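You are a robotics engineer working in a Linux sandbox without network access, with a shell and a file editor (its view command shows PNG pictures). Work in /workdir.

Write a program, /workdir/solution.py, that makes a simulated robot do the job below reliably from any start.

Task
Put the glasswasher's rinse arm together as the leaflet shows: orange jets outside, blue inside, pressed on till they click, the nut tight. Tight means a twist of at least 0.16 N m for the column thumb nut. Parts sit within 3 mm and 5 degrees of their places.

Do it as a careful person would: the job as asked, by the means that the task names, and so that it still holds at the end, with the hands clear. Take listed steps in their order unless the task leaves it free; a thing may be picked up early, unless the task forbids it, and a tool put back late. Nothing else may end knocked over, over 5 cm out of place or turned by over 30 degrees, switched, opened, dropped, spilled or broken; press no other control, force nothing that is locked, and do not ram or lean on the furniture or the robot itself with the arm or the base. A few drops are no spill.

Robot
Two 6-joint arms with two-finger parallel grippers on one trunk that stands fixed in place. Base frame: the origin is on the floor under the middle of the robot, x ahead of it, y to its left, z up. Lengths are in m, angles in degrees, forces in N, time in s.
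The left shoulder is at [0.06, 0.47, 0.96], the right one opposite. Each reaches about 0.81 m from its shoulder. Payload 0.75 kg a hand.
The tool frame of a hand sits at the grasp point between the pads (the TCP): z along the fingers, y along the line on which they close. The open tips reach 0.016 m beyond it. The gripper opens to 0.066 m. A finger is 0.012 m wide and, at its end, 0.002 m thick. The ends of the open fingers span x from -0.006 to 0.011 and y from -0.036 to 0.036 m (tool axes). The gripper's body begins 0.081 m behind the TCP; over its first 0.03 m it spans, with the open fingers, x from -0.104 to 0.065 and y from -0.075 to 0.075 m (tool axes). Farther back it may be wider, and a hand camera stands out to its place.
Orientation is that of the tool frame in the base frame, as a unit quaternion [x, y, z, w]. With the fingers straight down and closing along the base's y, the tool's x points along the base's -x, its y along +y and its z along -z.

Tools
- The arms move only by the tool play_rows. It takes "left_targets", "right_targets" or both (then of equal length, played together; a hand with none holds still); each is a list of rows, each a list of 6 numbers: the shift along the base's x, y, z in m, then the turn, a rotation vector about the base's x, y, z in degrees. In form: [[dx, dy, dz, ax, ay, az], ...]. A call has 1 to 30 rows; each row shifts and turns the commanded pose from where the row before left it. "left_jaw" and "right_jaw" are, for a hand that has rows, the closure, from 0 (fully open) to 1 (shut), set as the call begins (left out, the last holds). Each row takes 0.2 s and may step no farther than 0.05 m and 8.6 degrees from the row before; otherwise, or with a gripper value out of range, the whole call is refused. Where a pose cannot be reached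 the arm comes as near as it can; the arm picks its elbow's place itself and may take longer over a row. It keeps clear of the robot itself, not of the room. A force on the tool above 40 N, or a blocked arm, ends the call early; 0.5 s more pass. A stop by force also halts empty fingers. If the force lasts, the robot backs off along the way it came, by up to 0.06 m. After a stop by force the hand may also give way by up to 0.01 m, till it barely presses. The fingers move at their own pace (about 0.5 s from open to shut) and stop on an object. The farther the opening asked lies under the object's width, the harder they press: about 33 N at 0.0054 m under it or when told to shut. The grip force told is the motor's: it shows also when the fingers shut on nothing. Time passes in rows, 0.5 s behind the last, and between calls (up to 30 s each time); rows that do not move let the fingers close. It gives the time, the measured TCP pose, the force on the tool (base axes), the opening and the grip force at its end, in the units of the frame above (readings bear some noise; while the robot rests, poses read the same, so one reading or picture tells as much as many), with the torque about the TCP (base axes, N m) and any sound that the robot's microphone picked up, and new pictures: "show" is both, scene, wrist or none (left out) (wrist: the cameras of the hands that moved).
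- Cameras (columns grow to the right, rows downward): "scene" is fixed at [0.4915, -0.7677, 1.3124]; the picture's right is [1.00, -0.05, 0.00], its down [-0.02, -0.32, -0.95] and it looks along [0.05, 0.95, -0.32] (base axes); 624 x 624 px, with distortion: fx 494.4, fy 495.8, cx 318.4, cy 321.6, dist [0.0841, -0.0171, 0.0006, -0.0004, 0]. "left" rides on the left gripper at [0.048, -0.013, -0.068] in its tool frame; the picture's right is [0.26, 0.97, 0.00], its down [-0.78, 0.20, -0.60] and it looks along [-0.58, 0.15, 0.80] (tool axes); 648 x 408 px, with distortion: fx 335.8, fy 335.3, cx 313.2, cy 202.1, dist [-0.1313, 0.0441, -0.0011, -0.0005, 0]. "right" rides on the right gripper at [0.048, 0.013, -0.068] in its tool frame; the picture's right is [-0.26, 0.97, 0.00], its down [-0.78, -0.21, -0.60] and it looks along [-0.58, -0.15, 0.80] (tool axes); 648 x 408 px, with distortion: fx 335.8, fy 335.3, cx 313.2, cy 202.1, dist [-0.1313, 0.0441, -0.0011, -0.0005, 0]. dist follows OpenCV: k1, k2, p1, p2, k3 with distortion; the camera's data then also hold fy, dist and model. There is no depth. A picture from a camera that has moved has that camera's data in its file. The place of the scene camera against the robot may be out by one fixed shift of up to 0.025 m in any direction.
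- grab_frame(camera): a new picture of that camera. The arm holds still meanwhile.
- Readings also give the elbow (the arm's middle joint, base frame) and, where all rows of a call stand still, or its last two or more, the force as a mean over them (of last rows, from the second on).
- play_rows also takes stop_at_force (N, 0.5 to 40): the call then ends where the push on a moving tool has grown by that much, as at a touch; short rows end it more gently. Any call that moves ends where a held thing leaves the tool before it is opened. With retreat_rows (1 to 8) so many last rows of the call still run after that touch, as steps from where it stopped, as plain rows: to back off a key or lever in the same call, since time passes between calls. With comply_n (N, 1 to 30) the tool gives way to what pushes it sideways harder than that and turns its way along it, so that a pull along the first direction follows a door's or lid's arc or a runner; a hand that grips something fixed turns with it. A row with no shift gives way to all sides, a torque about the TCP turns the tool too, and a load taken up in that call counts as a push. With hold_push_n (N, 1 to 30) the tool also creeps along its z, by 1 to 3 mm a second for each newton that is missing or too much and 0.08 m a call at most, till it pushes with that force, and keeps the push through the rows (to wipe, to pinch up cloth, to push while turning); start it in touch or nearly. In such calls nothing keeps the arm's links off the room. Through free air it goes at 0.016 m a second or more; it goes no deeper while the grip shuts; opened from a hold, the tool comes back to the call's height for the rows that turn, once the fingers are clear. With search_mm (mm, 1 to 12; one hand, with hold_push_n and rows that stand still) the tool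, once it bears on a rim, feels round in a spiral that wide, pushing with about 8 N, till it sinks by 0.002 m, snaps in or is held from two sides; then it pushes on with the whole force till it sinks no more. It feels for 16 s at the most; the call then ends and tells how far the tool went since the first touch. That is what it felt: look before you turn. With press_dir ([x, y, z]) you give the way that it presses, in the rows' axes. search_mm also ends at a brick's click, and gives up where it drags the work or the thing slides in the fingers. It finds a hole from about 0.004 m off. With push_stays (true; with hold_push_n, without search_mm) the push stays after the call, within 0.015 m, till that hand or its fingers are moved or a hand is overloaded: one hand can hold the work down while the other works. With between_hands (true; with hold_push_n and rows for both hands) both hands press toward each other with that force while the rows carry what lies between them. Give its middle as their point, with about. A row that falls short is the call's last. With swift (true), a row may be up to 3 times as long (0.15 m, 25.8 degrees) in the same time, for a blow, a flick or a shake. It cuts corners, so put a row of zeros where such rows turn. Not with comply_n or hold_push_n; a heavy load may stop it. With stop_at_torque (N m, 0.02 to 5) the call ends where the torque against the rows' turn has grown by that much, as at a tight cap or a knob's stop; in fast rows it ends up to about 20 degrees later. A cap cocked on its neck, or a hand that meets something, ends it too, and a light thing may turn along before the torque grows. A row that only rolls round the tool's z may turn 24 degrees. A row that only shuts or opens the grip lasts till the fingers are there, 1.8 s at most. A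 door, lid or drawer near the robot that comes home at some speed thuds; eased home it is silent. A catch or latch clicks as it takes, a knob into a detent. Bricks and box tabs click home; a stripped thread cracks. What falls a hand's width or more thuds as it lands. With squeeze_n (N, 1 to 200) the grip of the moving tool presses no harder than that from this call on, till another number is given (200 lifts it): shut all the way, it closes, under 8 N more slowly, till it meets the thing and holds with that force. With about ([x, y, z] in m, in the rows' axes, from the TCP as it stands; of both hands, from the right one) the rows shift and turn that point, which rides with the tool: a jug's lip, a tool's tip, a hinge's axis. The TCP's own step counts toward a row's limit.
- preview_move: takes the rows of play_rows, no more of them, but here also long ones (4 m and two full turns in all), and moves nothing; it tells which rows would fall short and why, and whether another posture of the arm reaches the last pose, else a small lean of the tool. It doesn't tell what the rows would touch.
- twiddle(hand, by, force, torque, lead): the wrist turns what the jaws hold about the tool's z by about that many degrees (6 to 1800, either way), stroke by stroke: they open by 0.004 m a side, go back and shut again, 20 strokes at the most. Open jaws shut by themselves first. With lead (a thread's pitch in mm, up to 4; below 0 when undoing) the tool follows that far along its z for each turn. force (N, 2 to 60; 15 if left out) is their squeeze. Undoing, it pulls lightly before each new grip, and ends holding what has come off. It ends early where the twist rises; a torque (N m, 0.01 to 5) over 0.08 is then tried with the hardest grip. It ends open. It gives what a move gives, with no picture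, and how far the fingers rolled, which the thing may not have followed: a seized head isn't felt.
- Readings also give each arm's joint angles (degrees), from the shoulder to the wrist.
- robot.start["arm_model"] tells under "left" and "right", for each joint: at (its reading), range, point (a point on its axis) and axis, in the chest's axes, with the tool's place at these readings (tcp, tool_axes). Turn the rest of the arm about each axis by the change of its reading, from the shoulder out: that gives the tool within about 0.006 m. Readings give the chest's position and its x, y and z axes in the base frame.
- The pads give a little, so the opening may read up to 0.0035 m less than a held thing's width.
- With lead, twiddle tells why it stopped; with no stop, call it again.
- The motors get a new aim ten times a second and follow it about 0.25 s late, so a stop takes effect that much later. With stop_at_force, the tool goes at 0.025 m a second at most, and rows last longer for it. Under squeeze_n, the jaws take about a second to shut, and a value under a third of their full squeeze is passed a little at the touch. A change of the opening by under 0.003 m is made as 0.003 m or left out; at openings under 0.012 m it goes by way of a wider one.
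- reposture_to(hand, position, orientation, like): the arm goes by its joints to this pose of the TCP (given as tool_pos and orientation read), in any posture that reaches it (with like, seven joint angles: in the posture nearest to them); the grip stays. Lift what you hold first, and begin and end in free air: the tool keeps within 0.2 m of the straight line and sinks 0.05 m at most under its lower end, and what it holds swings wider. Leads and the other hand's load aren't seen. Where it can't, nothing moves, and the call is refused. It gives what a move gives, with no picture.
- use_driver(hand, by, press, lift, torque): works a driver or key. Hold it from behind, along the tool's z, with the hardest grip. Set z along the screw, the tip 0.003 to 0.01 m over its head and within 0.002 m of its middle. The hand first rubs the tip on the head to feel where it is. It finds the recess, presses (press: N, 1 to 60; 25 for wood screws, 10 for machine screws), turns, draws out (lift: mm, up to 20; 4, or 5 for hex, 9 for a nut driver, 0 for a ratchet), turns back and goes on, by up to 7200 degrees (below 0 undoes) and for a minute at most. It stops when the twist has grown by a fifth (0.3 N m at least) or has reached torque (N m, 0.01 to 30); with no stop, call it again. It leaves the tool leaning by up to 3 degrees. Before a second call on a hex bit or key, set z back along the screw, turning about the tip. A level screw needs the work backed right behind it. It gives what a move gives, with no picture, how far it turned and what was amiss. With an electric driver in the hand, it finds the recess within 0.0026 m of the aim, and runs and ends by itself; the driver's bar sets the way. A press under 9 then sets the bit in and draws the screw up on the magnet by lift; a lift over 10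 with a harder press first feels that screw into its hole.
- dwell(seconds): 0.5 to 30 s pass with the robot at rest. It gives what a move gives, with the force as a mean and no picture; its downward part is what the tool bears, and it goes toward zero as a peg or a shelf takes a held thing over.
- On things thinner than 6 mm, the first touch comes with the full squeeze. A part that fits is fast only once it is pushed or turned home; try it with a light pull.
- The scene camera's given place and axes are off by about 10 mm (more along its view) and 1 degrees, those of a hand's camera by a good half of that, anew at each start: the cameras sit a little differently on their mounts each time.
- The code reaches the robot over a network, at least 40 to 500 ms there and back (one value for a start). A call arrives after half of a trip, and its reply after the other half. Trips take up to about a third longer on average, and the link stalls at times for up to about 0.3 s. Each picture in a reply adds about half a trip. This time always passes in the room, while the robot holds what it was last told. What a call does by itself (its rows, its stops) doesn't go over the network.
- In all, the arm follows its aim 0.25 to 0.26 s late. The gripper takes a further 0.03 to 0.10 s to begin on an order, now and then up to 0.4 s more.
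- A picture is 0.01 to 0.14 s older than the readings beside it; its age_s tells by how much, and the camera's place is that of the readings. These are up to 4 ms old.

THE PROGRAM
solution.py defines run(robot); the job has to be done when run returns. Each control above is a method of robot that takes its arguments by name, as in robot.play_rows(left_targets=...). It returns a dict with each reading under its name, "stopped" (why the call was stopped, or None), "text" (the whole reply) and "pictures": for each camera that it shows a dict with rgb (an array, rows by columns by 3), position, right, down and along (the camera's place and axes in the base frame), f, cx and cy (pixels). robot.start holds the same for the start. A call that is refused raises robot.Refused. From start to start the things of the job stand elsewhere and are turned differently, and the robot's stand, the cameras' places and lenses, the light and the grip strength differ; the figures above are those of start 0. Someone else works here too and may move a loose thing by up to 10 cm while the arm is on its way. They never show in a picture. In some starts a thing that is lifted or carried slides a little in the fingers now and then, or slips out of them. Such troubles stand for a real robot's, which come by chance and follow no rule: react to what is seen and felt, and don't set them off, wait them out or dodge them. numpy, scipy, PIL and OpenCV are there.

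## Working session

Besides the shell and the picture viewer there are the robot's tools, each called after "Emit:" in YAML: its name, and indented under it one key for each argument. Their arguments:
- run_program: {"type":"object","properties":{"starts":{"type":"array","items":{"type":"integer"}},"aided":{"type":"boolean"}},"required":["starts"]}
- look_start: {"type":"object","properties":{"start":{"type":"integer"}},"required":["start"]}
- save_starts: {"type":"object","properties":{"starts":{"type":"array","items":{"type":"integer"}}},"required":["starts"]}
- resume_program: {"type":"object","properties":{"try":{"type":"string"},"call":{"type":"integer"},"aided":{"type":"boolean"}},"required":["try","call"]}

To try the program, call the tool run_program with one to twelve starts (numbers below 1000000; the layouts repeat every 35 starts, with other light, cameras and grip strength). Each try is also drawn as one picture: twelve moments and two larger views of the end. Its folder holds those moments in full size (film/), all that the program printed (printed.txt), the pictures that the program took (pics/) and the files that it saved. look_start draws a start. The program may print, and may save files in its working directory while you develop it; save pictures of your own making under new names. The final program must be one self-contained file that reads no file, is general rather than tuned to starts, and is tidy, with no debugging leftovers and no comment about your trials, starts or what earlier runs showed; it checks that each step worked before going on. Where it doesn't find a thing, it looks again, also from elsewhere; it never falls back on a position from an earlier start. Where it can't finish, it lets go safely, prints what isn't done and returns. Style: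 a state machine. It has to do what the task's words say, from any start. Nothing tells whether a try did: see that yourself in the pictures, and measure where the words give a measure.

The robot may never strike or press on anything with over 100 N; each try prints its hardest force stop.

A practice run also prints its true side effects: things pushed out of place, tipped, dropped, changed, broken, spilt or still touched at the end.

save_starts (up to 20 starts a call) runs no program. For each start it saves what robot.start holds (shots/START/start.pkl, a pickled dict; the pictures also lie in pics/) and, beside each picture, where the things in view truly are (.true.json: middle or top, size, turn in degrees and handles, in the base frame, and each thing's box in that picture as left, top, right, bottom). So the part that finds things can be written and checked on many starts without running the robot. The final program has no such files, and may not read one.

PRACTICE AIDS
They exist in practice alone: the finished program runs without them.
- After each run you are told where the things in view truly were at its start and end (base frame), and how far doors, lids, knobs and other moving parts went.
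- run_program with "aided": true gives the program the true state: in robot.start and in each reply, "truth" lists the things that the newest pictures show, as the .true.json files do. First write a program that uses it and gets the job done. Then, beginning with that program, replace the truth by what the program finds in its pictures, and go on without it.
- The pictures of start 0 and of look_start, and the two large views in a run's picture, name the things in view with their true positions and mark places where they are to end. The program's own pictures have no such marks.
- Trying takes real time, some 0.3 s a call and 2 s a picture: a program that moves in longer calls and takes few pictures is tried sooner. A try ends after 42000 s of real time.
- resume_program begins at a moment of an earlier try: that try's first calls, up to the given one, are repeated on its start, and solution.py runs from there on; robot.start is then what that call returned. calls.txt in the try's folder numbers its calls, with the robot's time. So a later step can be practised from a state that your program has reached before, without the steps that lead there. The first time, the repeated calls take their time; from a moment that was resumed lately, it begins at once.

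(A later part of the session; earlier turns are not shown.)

```bash
cd /workdir && cat src/75_scene.py src/80_moving.py src/85_seeing.py
```

```text
# ------------------------------------------------------------------ the job's parts and their seats

STUD_TOP = COLUMN.high
# How high each part's own origin sits on the column, or a jet's on the arm.
SEAT_HEIGHTS = {RING: 41.3 * MM, ARM: 47.3 * MM, COLLAR: 78.8 * MM, NUT: 99.3 * MM, JET: 28 * MM}
NUT_TRAVEL, THREAD_PITCH = 7.7 * MM, 1.25 * MM
STROKE = np.radians([-160, 160])


class Part:
    def __init__(self, name, shape, colours, spigots=()):
        self.name, self.shape, self.colours, self.spigots = name, shape, colours, spigots
        self.pose = None
        self.spigot = None
        self.mounted = self.clicked = self.done = False
        self.setbacks = self.moves = self.turned = 0


class Scene:
    """What is known of the board, the parts (in the leaflet's order) and the things round them."""

    def __init__(self, hands, board):
        self.hands, self.board = hands, board
        self.column, self.arm = Part('column', COLUMN, (PALE,)), Part('rinse arm', ARM, (PALE,))
        self.parts = [self.column, Part('white ring', RING, (PALE,)), self.arm,
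                      *(Part('blue jet', JET, (BLUE,), SPIGOTS[1:3]) for _ in range(2)),
                      *(Part('orange jet', JET, (ORANGE,), SPIGOTS[::3]) for _ in range(2)),
                      Part('red collar', COLLAR, (RED,)), Part('thumb nut', NUT, (PALE,))]
        self.ground = np.full((len(XS), len(YS)), TABLE, np.float32)

    def lay_ground(self, clutter):
        self.ground = clutter
        stamp(self.ground, BOARD_SHAPE.chunks, self.board.pose)
        for peg in PEGS:
            stamp(self.ground, PEG.chunks, self.board.pose @ frame(None, peg))

    def things(self, *without):
        return [(part.shape, part.pose) for part in self.parts if part.pose is not None and part not in without]

    def obstacles(self, *without, more=()):
        heights = self.ground.copy()
        for shape, pose in [*self.things(*without), *more]:
            stamp(heights, shape.chunks, pose)
        return Obstacles(heights)

    def on_column(self, shape, yaw=0.0):
        return frame(rot_z(yaw), carry(self.column.pose, UP * SEAT_HEIGHTS[shape]))

    def on_arm(self, spigot, arm=None):
        return (self.arm.pose if arm is None else arm) @ frame(None, [spigot, 0, SEAT_HEIGHTS[JET]])

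    def restack(self):
        """Moves the mounted parts along with the column and the arm."""
        for part in self.parts[1:]:
            if part.mounted and part.shape is JET:
                part.pose = self.on_arm(part.spigot)
            elif part.mounted:
                run_down = min(NUT_TRAVEL, part.turned / (2 * math.pi) * THREAD_PITCH)
                axes = part.pose[:3, :3] if part.shape is ARM else None
                part.pose = frame(axes, self.on_column(part.shape)[:3, 3] - UP * run_down)

    def seats(self, part, arm=None):
        """Where a part may go now, or would with the arm mounted in a given pose."""
        if part.shape is JET:
            arm = frame(rot_z(heading((self.arm.pose if arm is None else arm)[:3, 0])), self.on_column(ARM)[:3, 3])
            taken = [other.spigot for other in self.parts if other.mounted and other is not part]
            return [Seat(self.on_arm(x, arm), 9.3 * MM, x) for x in part.spigots if x not in taken]
        slide = STUD_TOP - SEAT_HEIGHTS[part.shape] - part.shape.low
        return [Seat(self.on_column(part.shape), slide)]

    def planner(self, part, arm=None, roughly=False):
        if part is self.arm:
            yaws = [(yaw, 0) for yaw in TURNS[:12]] if roughly else self.arm_yaws()
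            seats = [Seat(self.on_column(ARM, yaw), STUD_TOP - SEAT_HEIGHTS[ARM], cost=cost) for yaw, cost in yaws]
            return Planner(self.hands, self.board, self.obstacles(part), ARM, seats)
        obstacles = self.obstacles(part) if arm is None else self.obstacles(part, self.arm, more=[(ARM, arm)])
        return Planner(self.hands, self.board, obstacles, part.shape, self.seats(part, arm))

    def arm_yaws(self):
        """The ways that the arm may point on the column, with what each adds to the cost of the remaining parts."""
        todo = [part for part in self.parts[3:] if part.pose is not None and not part.mounted]
        costs = []
        for yaw in TURNS[:12]:
            arm = self.on_column(ARM, yaw)
            planners = [(part, self.planner(part, arm)) for part in todo]
            cost = sum(min(planner.pick(part.pose, roughly=True).cost, 150) for part, planner in planners)
            for part, planner in planners:
                for seat in planner.seats if part.shape is JET else ():
                    single = Planner(self.hands, self.board, planner.obstacles, JET, [seat])
                    cost += min(single.direct[:, single.grips.mountable(single.grips.holds) &
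                                              (pitch_of(single.grips.holds) < -36 * DEG)].min(), 150) / 2
            costs.append(cost)
        return [(yaw, cost - min(costs)) for yaw, cost in zip(TURNS, costs)]

    def best_stand(self):
        """Where the column should stand: wholly on the board, within reach from above, and near where it is."""
        here = self.column.pose[:3, 3] * [1, 1, 0] + UP * BOARD
        shifts = np.array([(x, y, 0) for x in range(-90, 91, 5) for y in range(-90, 91, 5)]) * MM
        places, far = here + shifts, np.linalg.norm(shifts, axis=1)
        overhang = np.clip(self.board.beyond(places) + 0.056, 0, None)
        elbows = np.fmax(*(hand.joints_for(shifted(np.tile(frame(attitude(0)), (len(places), 1, 1)), places + UP * 0.135))
                           [:, 2] for hand in self.hands))
        stretch = np.nan_to_num(np.clip(36 - elbows / DEG, 0, None), nan=100)
        others = self.obstacles(self.column)
        way = here + np.linspace(0.2, 1, 5)[:, None, None] * shifts
        in_the_way = np.sum([(others.under(way, r) > BOARD + 3 * MM).any(0) for r in (0.06, 0.066, 0.076)], 0)
        costs = 100 * far + 5 * (far > 0) + 600 * overhang + 1.5 * stretch + 10 * in_the_way
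        return places[costs.argmin()]


# ------------------------------------------------------------------ moving a hand

PARKS = {side: frame(attitude(0), [0.3, shoulder[1], 1.157]) for side, shoulder in SHOULDERS.items()}


class Setback(Exception):
    """A step didn't work out; the job goes on from a safe place."""


class Load:
    """A part in a hand: its pose in the tool frame as it was taken and as last seen, and the opening that holds it."""

    def __init__(self, part, hold, opening):
        self.part, self.taken, self.hold, self.opening = part, hold, hold, opening

    @property
    def points(self):
        skin = self.part.shape.skin
        return carry(self.hold, skin[::len(skin) // 150 + 1])


class Mover:
    """The moves that the job is made of. Each raises Setback if it is stopped or the load slips out."""

    def __init__(self, rig):
        self.rig = rig
        self.scene = None

    def outcome(self, hand, done, look):
        if hand.load and hand.opening < hand.load.opening - 4 * MM:
            raise Setback(f'the {hand.load.part.name} slipped out of the {hand.side} hand')
        if not done:
            raise Setback(f"the {hand.side} hand's move ended early ({self.rig.reply.get('stopped') or 'out of reach'})")
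        return self.rig.view(hand) if look else None

    def follow(self, hand, path, look=False, opening=None, free=True):
        done = self.rig.follow({hand: path}, free, openings=None if opening is None else {hand: opening},
                               rest=2 * look, look=look)
        return self.outcome(hand, done, look)

    def send(self, hand, commands, look=False, rest=1):
        return self.outcome(hand, self.rig.play({hand: commands}, rest=rest + look, look=look), look)

    def set_jaws(self, hand, opening, squeeze=200, look=False):
        done = self.rig.play({hand: []}, {hand: opening}, rest=3, look=look, squeeze_n=squeeze)
        return self.outcome(hand, done, look)

    def glide(self, hand, tool, speed=0.06, look=False, free=True):
        """Moves the tool straight to a pose."""
        path = hand.path_straight(tool, speed=speed)
        if path is None:
            raise Setback(f'a pose is out of reach of the {hand.side} hand')
        return self.follow(hand, path, look, free=free)

    def travel(self, hand, goal, look=False, opening=None):
        """Takes a hand to joint readings by a free way, with the other hand parked."""
        if np.isnan(goal).any():
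            raise Setback(f'a pose is out of reach of the {hand.side} hand')
        for other in self.rig.hands.values():
            if other is not hand:
                self.park(other)
        return self.take_route(hand, goal, look, opening)

    def park(self, hand):
        if np.linalg.norm((hand.pose - PARKS[hand.side])[:3, 3]) > 0.03:
            self.take_route(hand, hand.joints_for(PARKS[hand.side]))

    def take_route(self, hand, goal, look=False, opening=None):
        obstacles = self.scene.obstacles(hand.load and hand.load.part)
        corners = find_route(hand, goal, obstacles, max(hand.opening, opening or 0), hand.load and hand.load.points)
        if corners is None:
            raise Setback(f'the {hand.side} hand has no free way')
        path = []
        for start, corner in zip([hand.q] + corners, corners):
            path += path[-1:] + hand.path_by_joints(corner, start)
        return self.follow(hand, path, look, opening)

    def settle(self, hand, tool, tolerance, point=(0, 0, 0), tries=4):
        """Corrects the command till a point of the tool is where it would be at the given pose."""
        goal = hand.joints_for(tool)
        for _ in range(tries):
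            error = carry(hand.pose, point) - carry(tool, point)
            if np.isnan(goal).any() or (math.hypot(*error[:2]) < tolerance and abs(error[2]) < 2 * tolerance):
                break
            self.send(hand, [hand.command + 0.9 * (goal - hand.q)])

    def lower(self, hand, tool, heights, point):
        """Takes a point of the tool down through heights above its place at a pose, till it is held up.

        Returns the height that it has come to.
        """
        for height in heights:
            self.glide(hand, shifted(tool, UP * height), 0.025, free=False)
            reached = (carry(hand.pose, point) - carry(tool, point))[2]
            if reached > height + 4 * MM:
                break
        return reached

    def pushing(self, hand, force, point=(0, 0, 0)):
        """What to add to the command for the soft arm to push with a force at a point of the tool."""
        return LAG_PER_TORQUE * (jacobian(hand.side, hand.q, point)[:3].T @ force)

    def relax(self, hand):
        """Takes the push off a hand that bears on something."""
        self.send(hand, [hand.q + hand.middle])

    def roll(self, hand, angle, look=False):
        """Turns the last joint alone, to an angle."""
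        steps = max(1, math.ceil(abs(angle - hand.command[5]) / (22 * DEG)))
        angles = np.linspace(hand.command[5], angle, steps + 1)[1:]
        return self.send(hand, [np.r_[hand.command[:5], a] for a in angles], look)


# ------------------------------------------------------------------ keeping track of the parts

SURVEY = [((0.38, 0.42, 1.07, 20, -5, -10), (0.30, 0.04, 1.07, -30, -15, 15)),
          ((0.46, 0.34, 1.07, 50, -20, -15), (0.42, -0.04, 1.07, 0, 10, 15)),
          ((0.46, 0.22, 1.07, 80, -5, -15), (0.42, -0.20, 1.10, -40, 0, 5)),
          ((0.52, 0.28, 1.10, -20, 10, 5), (0.46, -0.16, 1.07, 60, -5, -15)),
          ((0.38, 0.32, 1.10, -10, -15, -15), (0.34, -0.14, 1.07, 60, -10, 0)),
          ((0.46, 0.28, 1.10, -90, -20, 15), (0.36, -0.26, 1.07, 100, -20, -5)),
          ((0.38, 0.08, 1.07, -70, 10, 5), (0.52, -0.32, 1.07, 50, -10, -5)),
          ((0.38, 0.14, 1.07, -10, -15, -5), (0.36, -0.30, 1.07, 20, -10, 15))]
CLOSE, WIDE = 0.16, 0.25


def plain(shape, pose):
    """The pose without a round part's turn about its own axis, and with a washer's upper face up."""
    if shape is ARM:
        return pose
    axis = pose[:3, 2] * (-1 if GRIPS[shape].flips and pose[2, 2] < 0 else 1)
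    return frame(lying(angle_between(axis, UP), heading(axis)), pose[:3, 3])


def middle_of(part):
    return carry(part.pose, UP * (0.016 if part.shape in (ARM, COLUMN) else 0))


def colour_share(part, pose, views):
    """How much of a part's place in the pictures has its colour."""
    masks = [(part.shape.draw(np.zeros_like(view.hidden), pose, view) > 0) & (view.hidden == 0) for view in views]
    return sum(np.isin(v.colours[m], part.colours).sum() for v, m in zip(views, masks)) / (sum(map(np.sum, masks)) + 1)


def convincing(part, fit):
    return fit is not None and fit.score > SURE[part.shape] and colour_share(part, fit.pose, fit.views) > 0.3


def find_again(part, views, scene):
    """Brings a loose part's pose up to date, looking where it was and then wherever the views reach."""
    others, fit = scene.things(part), None
    if part.pose is not None:
        guess = slide(part.shape, part.pose, views, 12 * MM, others)[0]
        fit = rested_fit(part.shape, guess, views, scene.board, others)
        if part.shape in (JET, NUT) or not convincing(part, fit):
            rival = recognise(part.shape, guess[:3, 3], heading(guess[:3, 0]), views, scene.board, others)
            fit = rival if rival and rival.score > fit.score + 0.02 else fit
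    if not convincing(part, fit):
        fit = next(iter(search(part.shape, part.colours, views, scene.board, others)), None)
    if convincing(part, fit):
        part.pose = plain(part.shape, fit.pose)
    return convincing(part, fit)


def fit_from_near(part, view, scene):
    """The fit of a loose part just ahead of the fingers."""
    others = scene.things(part)
    leaning = abs(math.sin(2 * tilt_of(part.pose))) > 0.05
    free = freedom(3 * MM, 3 * DEG * leaning, 8 * DEG, 2.5 * MM)
    guesses = [slide(part.shape, shifted(part.pose, UP * z * MM), [view], 9 * MM, others) for z in (-3, 0, 3)]
    return Fit(part.shape, max(guesses, key=lambda guess: guess[1])[0], free, [view], others, (6, 4, 3, 3))


def fit_in_hand(load, view):
    """Brings the pose of a held part up to date; it may have slid or turned between the pads."""
    shape, axes = load.part.shape, view.tool[:3, :3]
    free = np.kron(np.eye(2), axes) * [1.5 * MM, 0.4 * MM, 1.5 * MM, 0.7 * DEG, 2.5 * DEG, 0.7 * DEG]
    taken = view.tool @ load.taken
    fit = Fit(shape, taken, free, [view], reaches=(6, 4, 3, 3))
    guesses = [slide(shape, nudged(taken, np.r_[0, 0, 0, axes[:, 1] * a * DEG]), [view], 9 * MM, plane=axes.T[::2])
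               for a in (0, -10, 10, -20, 20, -35, 35)]
    slid = Fit(shape, max(guesses, key=lambda guess: guess[1])[0], 2 * free, [view], reaches=(6, 4, 3, 3))
    if slid.score > fit.score + 0.1:
        fit, load.taken = slid, inverse(view.tool) @ slid.pose
    load.hold = inverse(view.tool) @ fit.pose
    load.part.pose = fit.pose
    return fit


def fit_column(view, scene):
    """Brings the place of the upright column up to date, by its stud above all."""
    column, others = scene.column, scene.things(scene.column)
    guess = slide(COLUMN, column.pose, [view], 10 * MM, others)[0]
    fit = Fit(COLUMN, guess, freedom(3 * MM, 0.5 * DEG, rise=1.5 * MM), [view], others, (6, 4, 3, 3))
    if fit.score > 0.4:
        column.pose = frame(None, carry(fit.pose, UP * STUD_TOP) - UP * STUD_TOP)
        scene.restack()
    return fit.score > 0.4


def fit_arm(view, scene):
    """Brings the pose of the mounted arm up to date: it spins and rocks on the column."""
    arm = scene.arm
    others = scene.things(arm, *(part for part in scene.parts if part.mounted and part.shape is JET))
    centre = scene.on_column(ARM)[:3, 3]
    fit = None
    for turns in (np.arange(-6, 7, 2), np.arange(-88, 91, 4)):
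        yaws = heading(arm.pose[:3, 0]) + np.radians(turns)
        guesses = [slide(ARM, frame(rot_z(yaw), centre), [view], 4 * MM, others) for yaw in yaws]
        guess = max(guesses, key=lambda guess: guess[1])[0]
        free = freedom(2 * MM, 2.5 * DEG, 2 * DEG, 1 * MM)
        fit = Fit(ARM, guess, free, [view], others, (8, 6, 4, 3, 3))
        if fit.score > 0.45:
            arm.pose = fit.pose
            for part in scene.parts:
                if part.mounted and part.shape is JET:
                    part.pose = scene.on_arm(part.spigot)
            return True
    return False


def seen_in_place(part, view, scene):
    """Whether a view shows a mounted part where it belongs."""
    others = scene.things(part)
    guess = slide(part.shape, part.pose, [view], 3 * MM, others)[0]
    fit = Fit(part.shape, guess, freedom(1.5 * MM, 2 * DEG, rise=2 * MM), [view], others, (5, 3, 3))
    return fit.score > 0.45 and colour_share(part, fit.pose, [view]) > 0.3
```

```bash
cd /workdir && cat src/40_calibration.py; cat dev/trace.py dev/build.py dev/lg.sh dev/replay.py
```

```text
# ------------------------------------------------------------------ self-calibration

TABLE = 0.9
BOARD_THICKNESS = 0.012
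BOARD = TABLE + BOARD_THICKNESS
ERROR_SPREAD = np.r_[np.radians([1.0, 0.3, 0.3, 1.8, 1.8, 1.5]), [0.001] * 3, [0.006] * 3, [0.5 * DEG] * 3]

# One finger in tool axes, y counted outward from the inner face of its tip.
FINGER_TIP = np.array([[8.1, 0, 15.8], [-1.3, -0.1, 15.55], [8.5, 2.2, 15.2], [-1.3, 2.2, 15.2]]) * MM
FINGER_KNUCKLE = np.array([[19.1, 6.05, -39.2], [-21.66, 5.59, -40], [18.96, 25.41, -37.33], [-21, 25, -38]]) * MM
FINGER_ROOT = np.array([[28, 6.4, -48], [-25, 6.5, -49], [28, 28, -46], [-25, 28, -46],
                        [32, 8, -62], [-30, 8, -64], [32, 32, -62], [-30, 32, -62]]) * MM
FINGER_EDGES = [(FINGER_TIP[0], FINGER_TIP[1], np.linspace(0.15, 0.85, 8)),
                (FINGER_TIP[1], FINGER_KNUCKLE[1], np.linspace(0.04, 0.85, 20)),
                (np.array([7.92, 0.75, 18.46]) * MM, FINGER_KNUCKLE[2], np.linspace(0.09, 0.85, 20))]


def both_fingers(points, opening):
    return [(points + [0, opening / 2, 0]) * [1, sign, 1] for sign in (-1, 1)]


def draw_fingers(mask, view, tool, opening):
    for piece in (np.vstack([FINGER_TIP, FINGER_KNUCKLE]), np.vstack([FINGER_KNUCKLE, FINGER_ROOT])):
        for corners in both_fingers(piece, opening):
            corners = carry(tool, corners)
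            between = corners[:, None, None] + np.linspace(0, 1, 6)[:, None] * (corners - corners[:, None])[:, :, None]
            cv2.fillConvexPoly(mask, cv2.convexHull(np.round(view.project(between.reshape(-1, 3))).astype(np.int32)), 1)


def finger_mask(view, margin):
    mask = np.zeros(view.rgb.shape[:2], np.uint8)
    draw_fingers(mask, view, view.tool, view.opening)
    return cv2.dilate(mask, cv2.getStructuringElement(cv2.MORPH_ELLIPSE, (2 * margin + 1,) * 2))


def finger_outline(opening):
    """Points on the open fingers' outline in tool axes, and their neighbours along it."""
    return [np.vstack(both_fingers(np.vstack([a + (t[:, None] + ahead) * (b - a) for a, b, t in FINGER_EDGES]), opening))
            for ahead in (0, 0.01)]


def find_finger_edges(hand, views):
    """Where the open fingers' outline lies in a hand's pictures; moves the camera's mount to match it."""
    view = views[0]
    points, ahead = finger_outline(view.opening)

    def outline(error, pts=points):
        return view.pixels(carry(inverse(nominal_mount(hand.side) @ frame(rot_of(error[3:]), error[:3])), pts))

    def normals(error):
        uv = outline(error)
        across = unit(outline(error, ahead) - uv)[:, ::-1] * [-1, 1]
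        outward = uv.reshape(2, -1, 2) - uv.reshape(2, -1, 2).mean(1, keepdims=True)
        return across * np.sign((across * outward.reshape(-1, 2)).sum(1))[:, None]

    bare = np.mean([np.isin(v.colours, (GREEN, WOOD)) * v.rgb.max(2) for v in views], axis=0, dtype=np.float32)
    bare = cv2.GaussianBlur(np.minimum(bare, 100), (0, 0), 4)
    slope = np.dstack([cv2.Sobel(bare, cv2.CV_32F, 1, 0), cv2.Sobel(bare, cv2.CV_32F, 0, 1)])
    shifts = np.array(list(itertools.product(np.arange(-18, 19, 1.5), np.arange(-18, 19, 1.5), range(-27, 28, 3)))) * MM
    local = carry(inverse(nominal_mount(hand.side)), points)
    normal = normals(np.zeros(6))
    scores = np.concatenate([(sample(slope, view.pixels(local - part[:, None])) * normal).sum((1, 2))
                             for part in np.array_split(shifts, 16)])
    error = np.r_[shifts[scores.argmax()], 0, 0, 0]
    for reach in (12, 6, 3):
        uv, normal = outline(error), normals(error)
        strengths = np.median([edge_strengths(v, uv, normal, reach) for v in views], axis=0)
        offset, strength = nearest_edges(strengths, 0.7 * reach)
        good = (strength > 5) & view.inside(uv, reach)
        found = uv + offset[:, None] * normal
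        error = least_squares(lambda e: np.r_[((outline(e) - found) * normal).sum(1)[good], e / ERROR_SPREAD[9:]],
                              error, loss='soft_l1', f_scale=0.5, x_scale=MM).x
    hand.set_errors(np.r_[hand.errors[:9], error])
    return lambda e: ((outline(e) - found) * normal).sum(1)[good]


def top_down(view, xs, ys, height):
    """The pixel that shows each point of a level grid, and whether it lies in the picture."""
    grid = np.stack([*np.meshgrid(xs, ys, indexing='ij'), np.full((len(xs), len(ys)), height)], -1).astype(np.float32)
    local = (grid - view.eye.astype(np.float32)) @ view.camera[:3, :3].astype(np.float32)
    uv = view.pixels(local).astype(np.float32)
    return uv, view.inside(uv) & (local[..., 2] > 0.02)


def surface_features(view):
    """Marks in the grain of the board and the top: their rays, heights, rough places and descriptors."""
    pitch, height = 0.9 * MM, (TABLE + BOARD) / 2
    middle = view.on_plane([view.size / 2], height)[0]
    xs, ys = (middle[k] + np.arange(-0.27, 0.27, pitch) for k in (0, 1))
    uv, seen = top_down(view, xs, ys, height)
    seen &= sample(finger_mask(view, 6), uv) == 0
    rgb = sample(view.rgb, uv)
    colours = colours_of(rgb)
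    green, wood = (cv2.erode(((colours == c) & seen).astype(np.uint8), np.ones((9, 9))) for c in (GREEN, WOOD))
    usable = (green | wood).astype(np.float32)
    light = np.log(rgb.mean(2, dtype=np.float32) + 10)
    around = cv2.GaussianBlur(light * usable, (0, 0), 8) / (cv2.GaussianBlur(usable, (0, 0), 8) + 1e-4)
    grain = (128 + 127 * np.tanh(cv2.GaussianBlur((light - around) * usable, (0, 0), 0.6) * 14)).astype(np.uint8)
    sift = cv2.SIFT_create(contrastThreshold=0.012, edgeThreshold=14)
    marks = {k.pt: k for k in sift.detect(grain, cv2.erode(green | wood, np.ones((5, 5)))) if k.size < 16}
    marks = sorted(marks.values(), key=lambda k: -k.response * k.size)[:1100]
    if len(marks) < 10:
        return None
    for k in marks:
        k.angle = 0
    marks, descriptors = sift.compute(grain, marks)
    at = np.array([k.pt for k in marks])
    places = np.c_[xs[0] + at[:, 1] * pitch, ys[0] + at[:, 0] * pitch, np.full(len(at), height)]
    heights = np.where(green[tuple(np.round(at[:, ::-1]).astype(int).T)], BOARD, TABLE)
    return (places - view.eye) @ view.camera[:3, :3], heights, descriptors


def drop_to(camera, rays, heights):
    world = np.einsum('...ij,...j->...i', camera[..., :3, :3], rays)
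    return camera[..., :3, 3] + world * ((heights - camera[..., 2, 3]) / world[..., 2])[..., None]


def match_features(views, features, gate):
    """Pairs of marks that show the same spot: both views' numbers, both rays and the spot's height."""
    places = [f and drop_to(v.camera, f[0], f[1])[:, :2].astype(np.float32) for v, f in zip(views, features)]
    matches = []
    for a, b in itertools.combinations([k for k, f in enumerate(features) if f], 2):
        (rays_a, heights_a, marks_a), (rays_b, heights_b, marks_b) = features[a], features[b]
        apart = np.hypot(*(places[a][:, None, k] - places[b][:, k] for k in (0, 1)))
        cost = (marks_a ** 2).sum(1)[:, None] + (marks_b ** 2).sum(1) - 2 * marks_a @ marks_b.T
        cost[(apart > 0.05) | (heights_a[:, None] != heights_b)] = 1e9
        best, two = cost.argmin(1), np.partition(cost, 1, axis=1)[:, :2]
        rows = np.arange(len(best))
        keep = (two[:, 0] < 0.75 * two[:, 1]) & (two[:, 0] < 320 ** 2) & (cost.argmin(0)[best] == rows)
        ia = rows[keep & (apart[rows, best] < gate)]
        if len(ia) >= 8:
            agree = cv2.estimateAffine2D(places[a][ia] / MM, places[b][best[ia]] / MM, ransacReprojThreshold=3)[1]
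            ia = ia[agree.ravel() > 0]
        if len(ia) >= 8:
            matches.append((np.full(len(ia), a), np.full(len(ia), b), rays_a[ia], rays_b[best[ia]], heights_a[ia]))
    return [np.concatenate(column) for column in zip(*matches)]


def calibrate(hands, views):
    """Finds the joints' offsets and the cameras' mounts from overlapping pictures of the level top and board.

    Returns how well the pictures then agree (pixels) and how many matched marks the worse-off hand has.
    """
    finger_misfits = [find_finger_edges(h, [v for v in views if v.hand is h]) for h in hands]
    for view in views:
        view.locate()
    features = [surface_features(v) for v in views]

    def adopt(x):
        for k, hand in enumerate(hands):
            hand.set_errors(x[15 * k:15 * k + 15] + x[-1] * np.eye(15)[8])
        for v in views:
            v.locate()

    def transfer(x):
        adopt(x)
        cameras = np.array([v.camera for v in views])
        spot = drop_to(cameras[first], first_rays, heights)
        local = np.einsum('nji,nj->ni', cameras[second, :3, :3], spot - cameras[second, :3, 3])
        return (local[:, :2] / local[:, 2:] - second_rays[:, :2] / second_rays[:, 2:]) * views[0].focal

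    def residuals(x):
        fingers = [misfit(x[15 * k + 9:15 * k + 15]) / 0.5 for k, misfit in enumerate(finger_misfits)]
        return np.r_[(transfer(x) * weights[:, None]).ravel(), np.concatenate(fingers), x / spread]

    spread = np.r_[ERROR_SPREAD, ERROR_SPREAD, 0.01]
    x = np.r_[hands[0].errors, hands[1].errors, 0]
    misfit = np.zeros(0)
    for gate, scales in ((0.05, (20, 8, 4, 2)), (0.008, (2, 1.2, 1.0))):
        matches = match_features(views, features, gate)
        if not matches:
            return math.inf, 0
        first, second, first_rays, second_rays, heights = matches
        for scale in scales:
            misfit = np.linalg.norm(transfer(x), axis=1)
            weights = 1 / np.hypot(1, misfit / scale) / max(1.2, scale / 2)
            x = newton_step(residuals, x, spread / 1000)
        misfit = np.linalg.norm(transfer(x), axis=1)
    counts = [sum(views[a].hand is h or views[b].hand is h for a, b in zip(first, second)) for h in hands]
    return float(np.median(misfit)), min(counts)




# ================================================================== development tracing (never in the final file)
import os, sys, time, pickle, traceback
_LOG = None
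_CPU = time.process_time()
def f1(v, n=1): return '[' + ' '.join(f'{x:.{n}f}' for x in np.ravel(v)) + ']'
def log(*a):
    global _LOG
    if _LOG is None: _LOG = open(os.environ.get('TRACELOG', 'log.txt'), 'w')
    print(*a, file=_LOG, flush=True)
NAMES = {COLUMN: 'col', ARM: 'arm', RING: 'ring', COLLAR: 'collar', JET: 'jet', NUT: 'nut'}
TRUE = {COLUMN: 'rinse column', ARM: 'rinse arm', RING: 'bearing ring', COLLAR: 'thrust collar', JET: 'rinse jet', NUT: 'column thumb nut'}
class Rec:
    def __init__(s, robot):
        s.r = robot; s.start = robot.start; s.Refused = robot.Refused; s.n = 0; s.job = None
        s.f = None if getattr(robot, 'replaying', None) is True else open('log.pkl', 'wb'); s._w('start', {}, robot.start, 0)
    def _w(s, name, kw, r, dt):
        if s.f is None: return
        r = dict(r)
        if r.get('pictures'): r['pictures'] = {c: {**p, 'rgb': None} for c, p in r['pictures'].items()}
        pickle.dump((name, kw, r, dt), s.f); s.f.flush()
    def __getattr__(s, name):
        def f(**kw):
            t = time.time()
            try: r = getattr(s.r, name)(**kw)
            except s.Refused as e:
                log('REFUSED', name, e); s._w(name, kw, {'refused': str(e)}, 0); raise
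            s.n += 1; s._w(name, kw, r, time.time() - t); return r
        return f
JOB = None
def overlay(view, items, S=400):
    uvs = [seen_edges(sh, T, view, [o for o in items if o[1] is not T])[1] for sh, T in items]
    a = uvs[0] if len(uvs[0]) else view.project(items[0][1][:3, 3])[None]
    c = (a.min(0) + a.max(0)) / 2; h = max(45, np.ptp(a, axis=0).max() * 0.62); k = S / (2 * h)
    im = cv2.warpAffine(view.rgb[:, :, ::-1], np.array([[k, 0, -(c[0] - h) * k], [0, k, -(c[1] - h) * k]]), (S, S), flags=cv2.INTER_CUBIC)
    for uv, col in zip(uvs, [(255, 0, 255), (0, 255, 255)] * 9):
        for p in (uv - c + h) * k: cv2.circle(im, (int(round(p[0] * 4)), int(round(p[1] * 4))), 6, col, -1, 16, 2)
    return im
def shot(view, items, tag):
    os.makedirs('fit', exist_ok=True); im = overlay(view, items); t = f'{JOB.rig.robot.n} {tag}'
    cv2.putText(im, t, (4, 16), 0, 0.5, (0, 0, 0), 3); cv2.putText(im, t, (4, 16), 0, 0.5, (255, 255, 255), 1)
    cv2.imwrite(f'fit/{JOB.rig.robot.n:03d}_{tag.split()[0]}.jpg', im)
def pstr(T): return f1(T[:3, 3] * 1000) + f' t{tilt_of(T) / DEG:.1f}'
def truth(shape, near=None):
    ts = [t for t in JOB.rig.reply.get('truth') or [] if t['name'] == TRUE[shape]]
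    if not ts: return ''
    t = min(ts, key=lambda t: np.linalg.norm(np.subtract(t['centre'], near if near is not None else 0)))
    return f"  TRUE {f1(np.array(t['centre']) * 1000, 0)} y{t['yaw']:.0f} t{t['tilt']}"
def hook(owner, name):
    def deco(after):
        get = (lambda: owner[name]) if isinstance(owner, dict) else (lambda: getattr(owner, name)); old = get()
        @functools.wraps(old)
        def new(*a, **k):
            r = old(*a, **k)
            try: after(r, *a, **k)
            except Exception: log('TRACE ERROR', traceback.format_exc())
            return r
        owner.__setitem__(name, new) if isinstance(owner, dict) else setattr(owner, name, new)
    return deco
G = globals(); LASTFIT = []
@hook(Fit, '__init__')
def _(r, self, *a, **k): LASTFIT[:] = [self]
@hook(Rig, 'call')
def _(r, self, control, **k):
    who = [f.f_code.co_name for f in (sys._getframe(i) for i in range(2, 8))]; who = [w for w in who if w not in ('play', 'follow', 'new', 'send', 'take_route')]
    for h in self.hands.values():
        if h.side + '_targets' in k or k.get('hand') == h.side:
            log(f"  {self.robot.n} {r['clock']:.0f}s {h.side[0]} {who[0]:9s} r{len(k.get(h.side + '_targets', []))} {f1(h.pose[:3, 3] * 1000)} F{f1(h.force, 0)} w{h.opening * 1000:.1f}" + (f' q6 {h.q[5] / DEG:.0f} tau {h.torques[5]:.3f}' if who[0] == 'roll' else ''),
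                r.get('stopped') or '', r.get('heard') or '', 'OUT OF REACH' * ('out of reach' in r['text']))
@hook(G, 'calibrate')
def _(r, hands, views): log('calib', r, *[f1(h.errors * np.r_[[57.3] * 6, [1000] * 6, [57.3] * 3]) for h in hands])
@hook(G, 'convincing')
def _(r, part, fit):
    if fit is not None: part.lastfit = fit
@hook(G, 'find_again')
def _(r, part, views, scene):
    f = getattr(part, 'lastfit', None); part.lastfit = None
    log('     find', part.name, r, *([pstr(f.pose), f'h{heading(f.pose[:3, 0 if part.shape is ARM else 2]) / DEG:.0f} s{f.score:.2f} c{colour_share(part, f.pose, f.views):.2f}', truth(part.shape, f.pose[:3, 3])] if f else []))
    if f and len(views) < 8: shot(f.views[0], [(part.shape, f.pose)], f'find {f.score:.2f}')
@hook(G, 'fit_from_near')
def _(f, part, view, scene):
    log('     near', pstr(f.pose), 'd', f1(step_between(part.pose, f.pose) * np.r_[[1000] * 3, [57.3] * 3]), f's{f.score:.2f} n{f.count}', truth(part.shape, f.pose[:3, 3])); shot(view, [(part.shape, f.pose)], f'near {f.score:.2f}')
@hook(G, 'fit_in_hand')
def _(f, load, view):
    log('     held', f1(load.hold[:3, 3] * 1000), f'p{pitch_of(load.hold) / DEG:.1f} ay{load.hold[1, 2] * 57.3:.1f} taken', f1(load.taken[:3, 3] * 1000), f'p{pitch_of(load.taken) / DEG:.1f} s{f.score:.2f} n{f.count}', pstr(f.pose), truth(load.part.shape, f.pose[:3, 3])); shot(view, [(load.part.shape, f.pose)], f'held {f.score:.2f}')
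@hook(G, 'fit_column')
def _(r, view, scene):
    f = LASTFIT[0]; log('     column', r, pstr(f.pose), f1(scene.column.pose[:3, 3] * 1000), f's{f.score:.2f} n{f.count}', truth(COLUMN)); shot(view, [(COLUMN, f.pose)] + scene.things(scene.column), f'col {f.score:.2f}')
@hook(G, 'fit_arm')
def _(r, view, scene):
    f = LASTFIT[0]; log('     arm', r, pstr(f.pose), f'y{heading(f.pose[:3, 0]) / DEG:.1f} slope{f.pose[2, 0] * 57.3:.1f} s{f.score:.2f} n{f.count}', truth(ARM), truth(COLUMN)); shot(view, [(ARM, f.pose)] + scene.things(scene.arm), f'arm {f.score:.2f}')
@hook(G, 'seen_in_place')
def _(r, part, view, scene):
    f = LASTFIT[0]; log('     inplace', part.name, r, 'd', f1((f.pose - part.pose)[:3, 3] * 1000), f's{f.score:.2f} n{f.count} c{colour_share(part, f.pose, [view]):.2f}', truth(part.shape, f.pose[:3, 3])); shot(view, [(part.shape, f.pose)], f'place{NAMES[part.shape]}{part.spigot or ""} {f.score:.2f}')
def cstr(c): return 'none' if c is None else f"{c.hand.side} cost {c.cost:.1f} hold p{pitch_of(c.hold) / DEG:.0f} at {f1((c.tool @ c.hold)[:3, 3] * 1000, 0)} yaw {heading(-c.tool[:3, 0]) / DEG:.0f} pitch {math.asin(-c.tool[2, 0]) / DEG:.0f} open {c.opening * 1000:.0f} q{f1(c.hand.joints_for(c.tool) / DEG, 0)} seat {c.seat and (c.seat.spigot or 'col')}"
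@hook(Planner, 'pick')
def _(c, self, pose, roughly=False):
    if not roughly: log('     PICK', cstr(c))
@hook(Planner, 'place')
def _(c, self, *a, **k): log('     PLACE', cstr(c))
@hook(Mover, 'settle')
def _(r, self, hand, tool, tolerance, point=(0, 0, 0), tries=4): log('     settled', f1((carry(hand.pose, point) - carry(tool, point)) * 1000))
@hook(Mover, 'lower')
def _(r, self, hand, tool, heights, point): log('     lowered', f1((carry(hand.pose, point) - carry(tool, point)) * 1000), 'of', f1(np.array(heights) * 1000))
def run(robot):
    global JOB
    job = JOB = Job(Rec(robot)); state = job.survey; marks = []
    while state is not None:
        name = getattr(state, 'func', state).__name__
        log(f"== {name} {job.part.name if job.part else ''} t={job.rig.reply['clock']:.0f} cpu={time.process_time() - _CPU:.0f}")
        try: state = state()
        except Setback as setback:
            log('!! SETBACK', setback); state = functools.partial(job.recover, setback)
        except Exception:
            log('!! CRASH', traceback.format_exc()); raise
        if os.path.exists('/workdir/STOP'): log('!! STOP FILE'); break
    import resource
    log('END', [p.name for p in job.scene.parts if not p.done] if job.scene else None, f"t={job.rig.reply['clock']:.0f} cpu={time.process_time() - _CPU:.0f} rss={resource.getrusage(0).ru_maxrss // 1000}")
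import glob,sys
src=''.join(open(f).read() for f in sorted(glob.glob('/workdir/src/*.py'))).rstrip()+'\n'
open('/workdir/dev/lib.py','w').write(src)
if 'final' in sys.argv: open('/workdir/solution.py','w').write(src)
if 'trace' in sys.argv: open('/workdir/solution.py','w').write(src+open('/workdir/dev/trace.py').read())
#!/bin/bash
# lg.sh RUN from to : condensed log
cut -c1-190 runs/$1/log.txt | awk -v a=${2:-0} -v b=${3:-99999} '/^  [0-9]+ [0-9]+s /{n=$1} n>=a && n<=b' | grep -v -E "^  [0-9]+ [0-9]+s [lr] (travel|park|set_jaws|release|take_command|recover|settle|glide|relax|survey) .* w[0-9.]+ *$" | awk '{ if ($4=="roll") printf "%s:%s ", $(NF-2), $NF; else print }'
"""replay.py RUN [new] : feeds a run's recorded replies to its own (or the present) code; log -> /tmp/replay/log.txt"""
import glob,sys,os,pickle,cv2,importlib.util
def replies(run):
    f=open(f'{run}/log.pkl','rb'); pics={c:iter(sorted(glob.glob(f'{run}/pics/*_{c}.png'),key=lambda p:int(os.path.basename(p).split('_')[0]))) for c in ('left','right','scene')}
    while 1:
        try: e=pickle.load(f)
        except EOFError: return
        for c,p in (e[2].get('pictures') or {}).items(): p['file']=next(pics[c]); p['rgb']=cv2.imread(p['file'])[:,:,::-1].copy()
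        yield e
class End(BaseException): pass
class Robot:
    replaying=True
    class Refused(Exception): pass
    def __init__(s,run,upto=10**9): s.it=replies(run); s.start=next(s.it)[2]; s.n=0; s.upto=upto
    def __getattr__(s,name):
        def f(**kw):
            e=next(s.it,None); s.n+=1
            if e is None or s.n>s.upto: raise End
            if 'refused' in e[2]: s.n-=1; raise s.Refused(e[2]['refused'])
            return e[2]
        return f
def module(path):
    spec=importlib.util.spec_from_file_location('sol',path); m=importlib.util.module_from_spec(spec); sys.modules['sol']=m; spec.loader.exec_module(m); return m
def replay(run,upto=10**9,new=False,patch=None):
    run=os.path.abspath(run); m=module('/workdir/solution.py' if new else f'{run}/solution.py'); os.makedirs('/tmp/replay',exist_ok=True); os.chdir('/tmp/replay')
    if patch: patch(m)
    try: m.run(Robot(run,upto))
    except End: pass
    os.chdir('/workdir'); return m
if __name__=='__main__': replay(sys.argv[1],new='new' in sys.argv)
```

```bash
cd /workdir && ls runs | tail -8; ls runs/020_start5 | head; ls runs/020_start5/fit | wc -l; ls runs/020_start5/pics | wc -l; cp -r src src_020; du -sh runs
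```

```text
019_start28
019_start30
019_start31
019_start33
020_start3
020_start35
020_start5
020_start8
calls.txt
film
film.png
fit
log.txt
pics
printed.txt
solution.py
114
216
1.8G	runs
```

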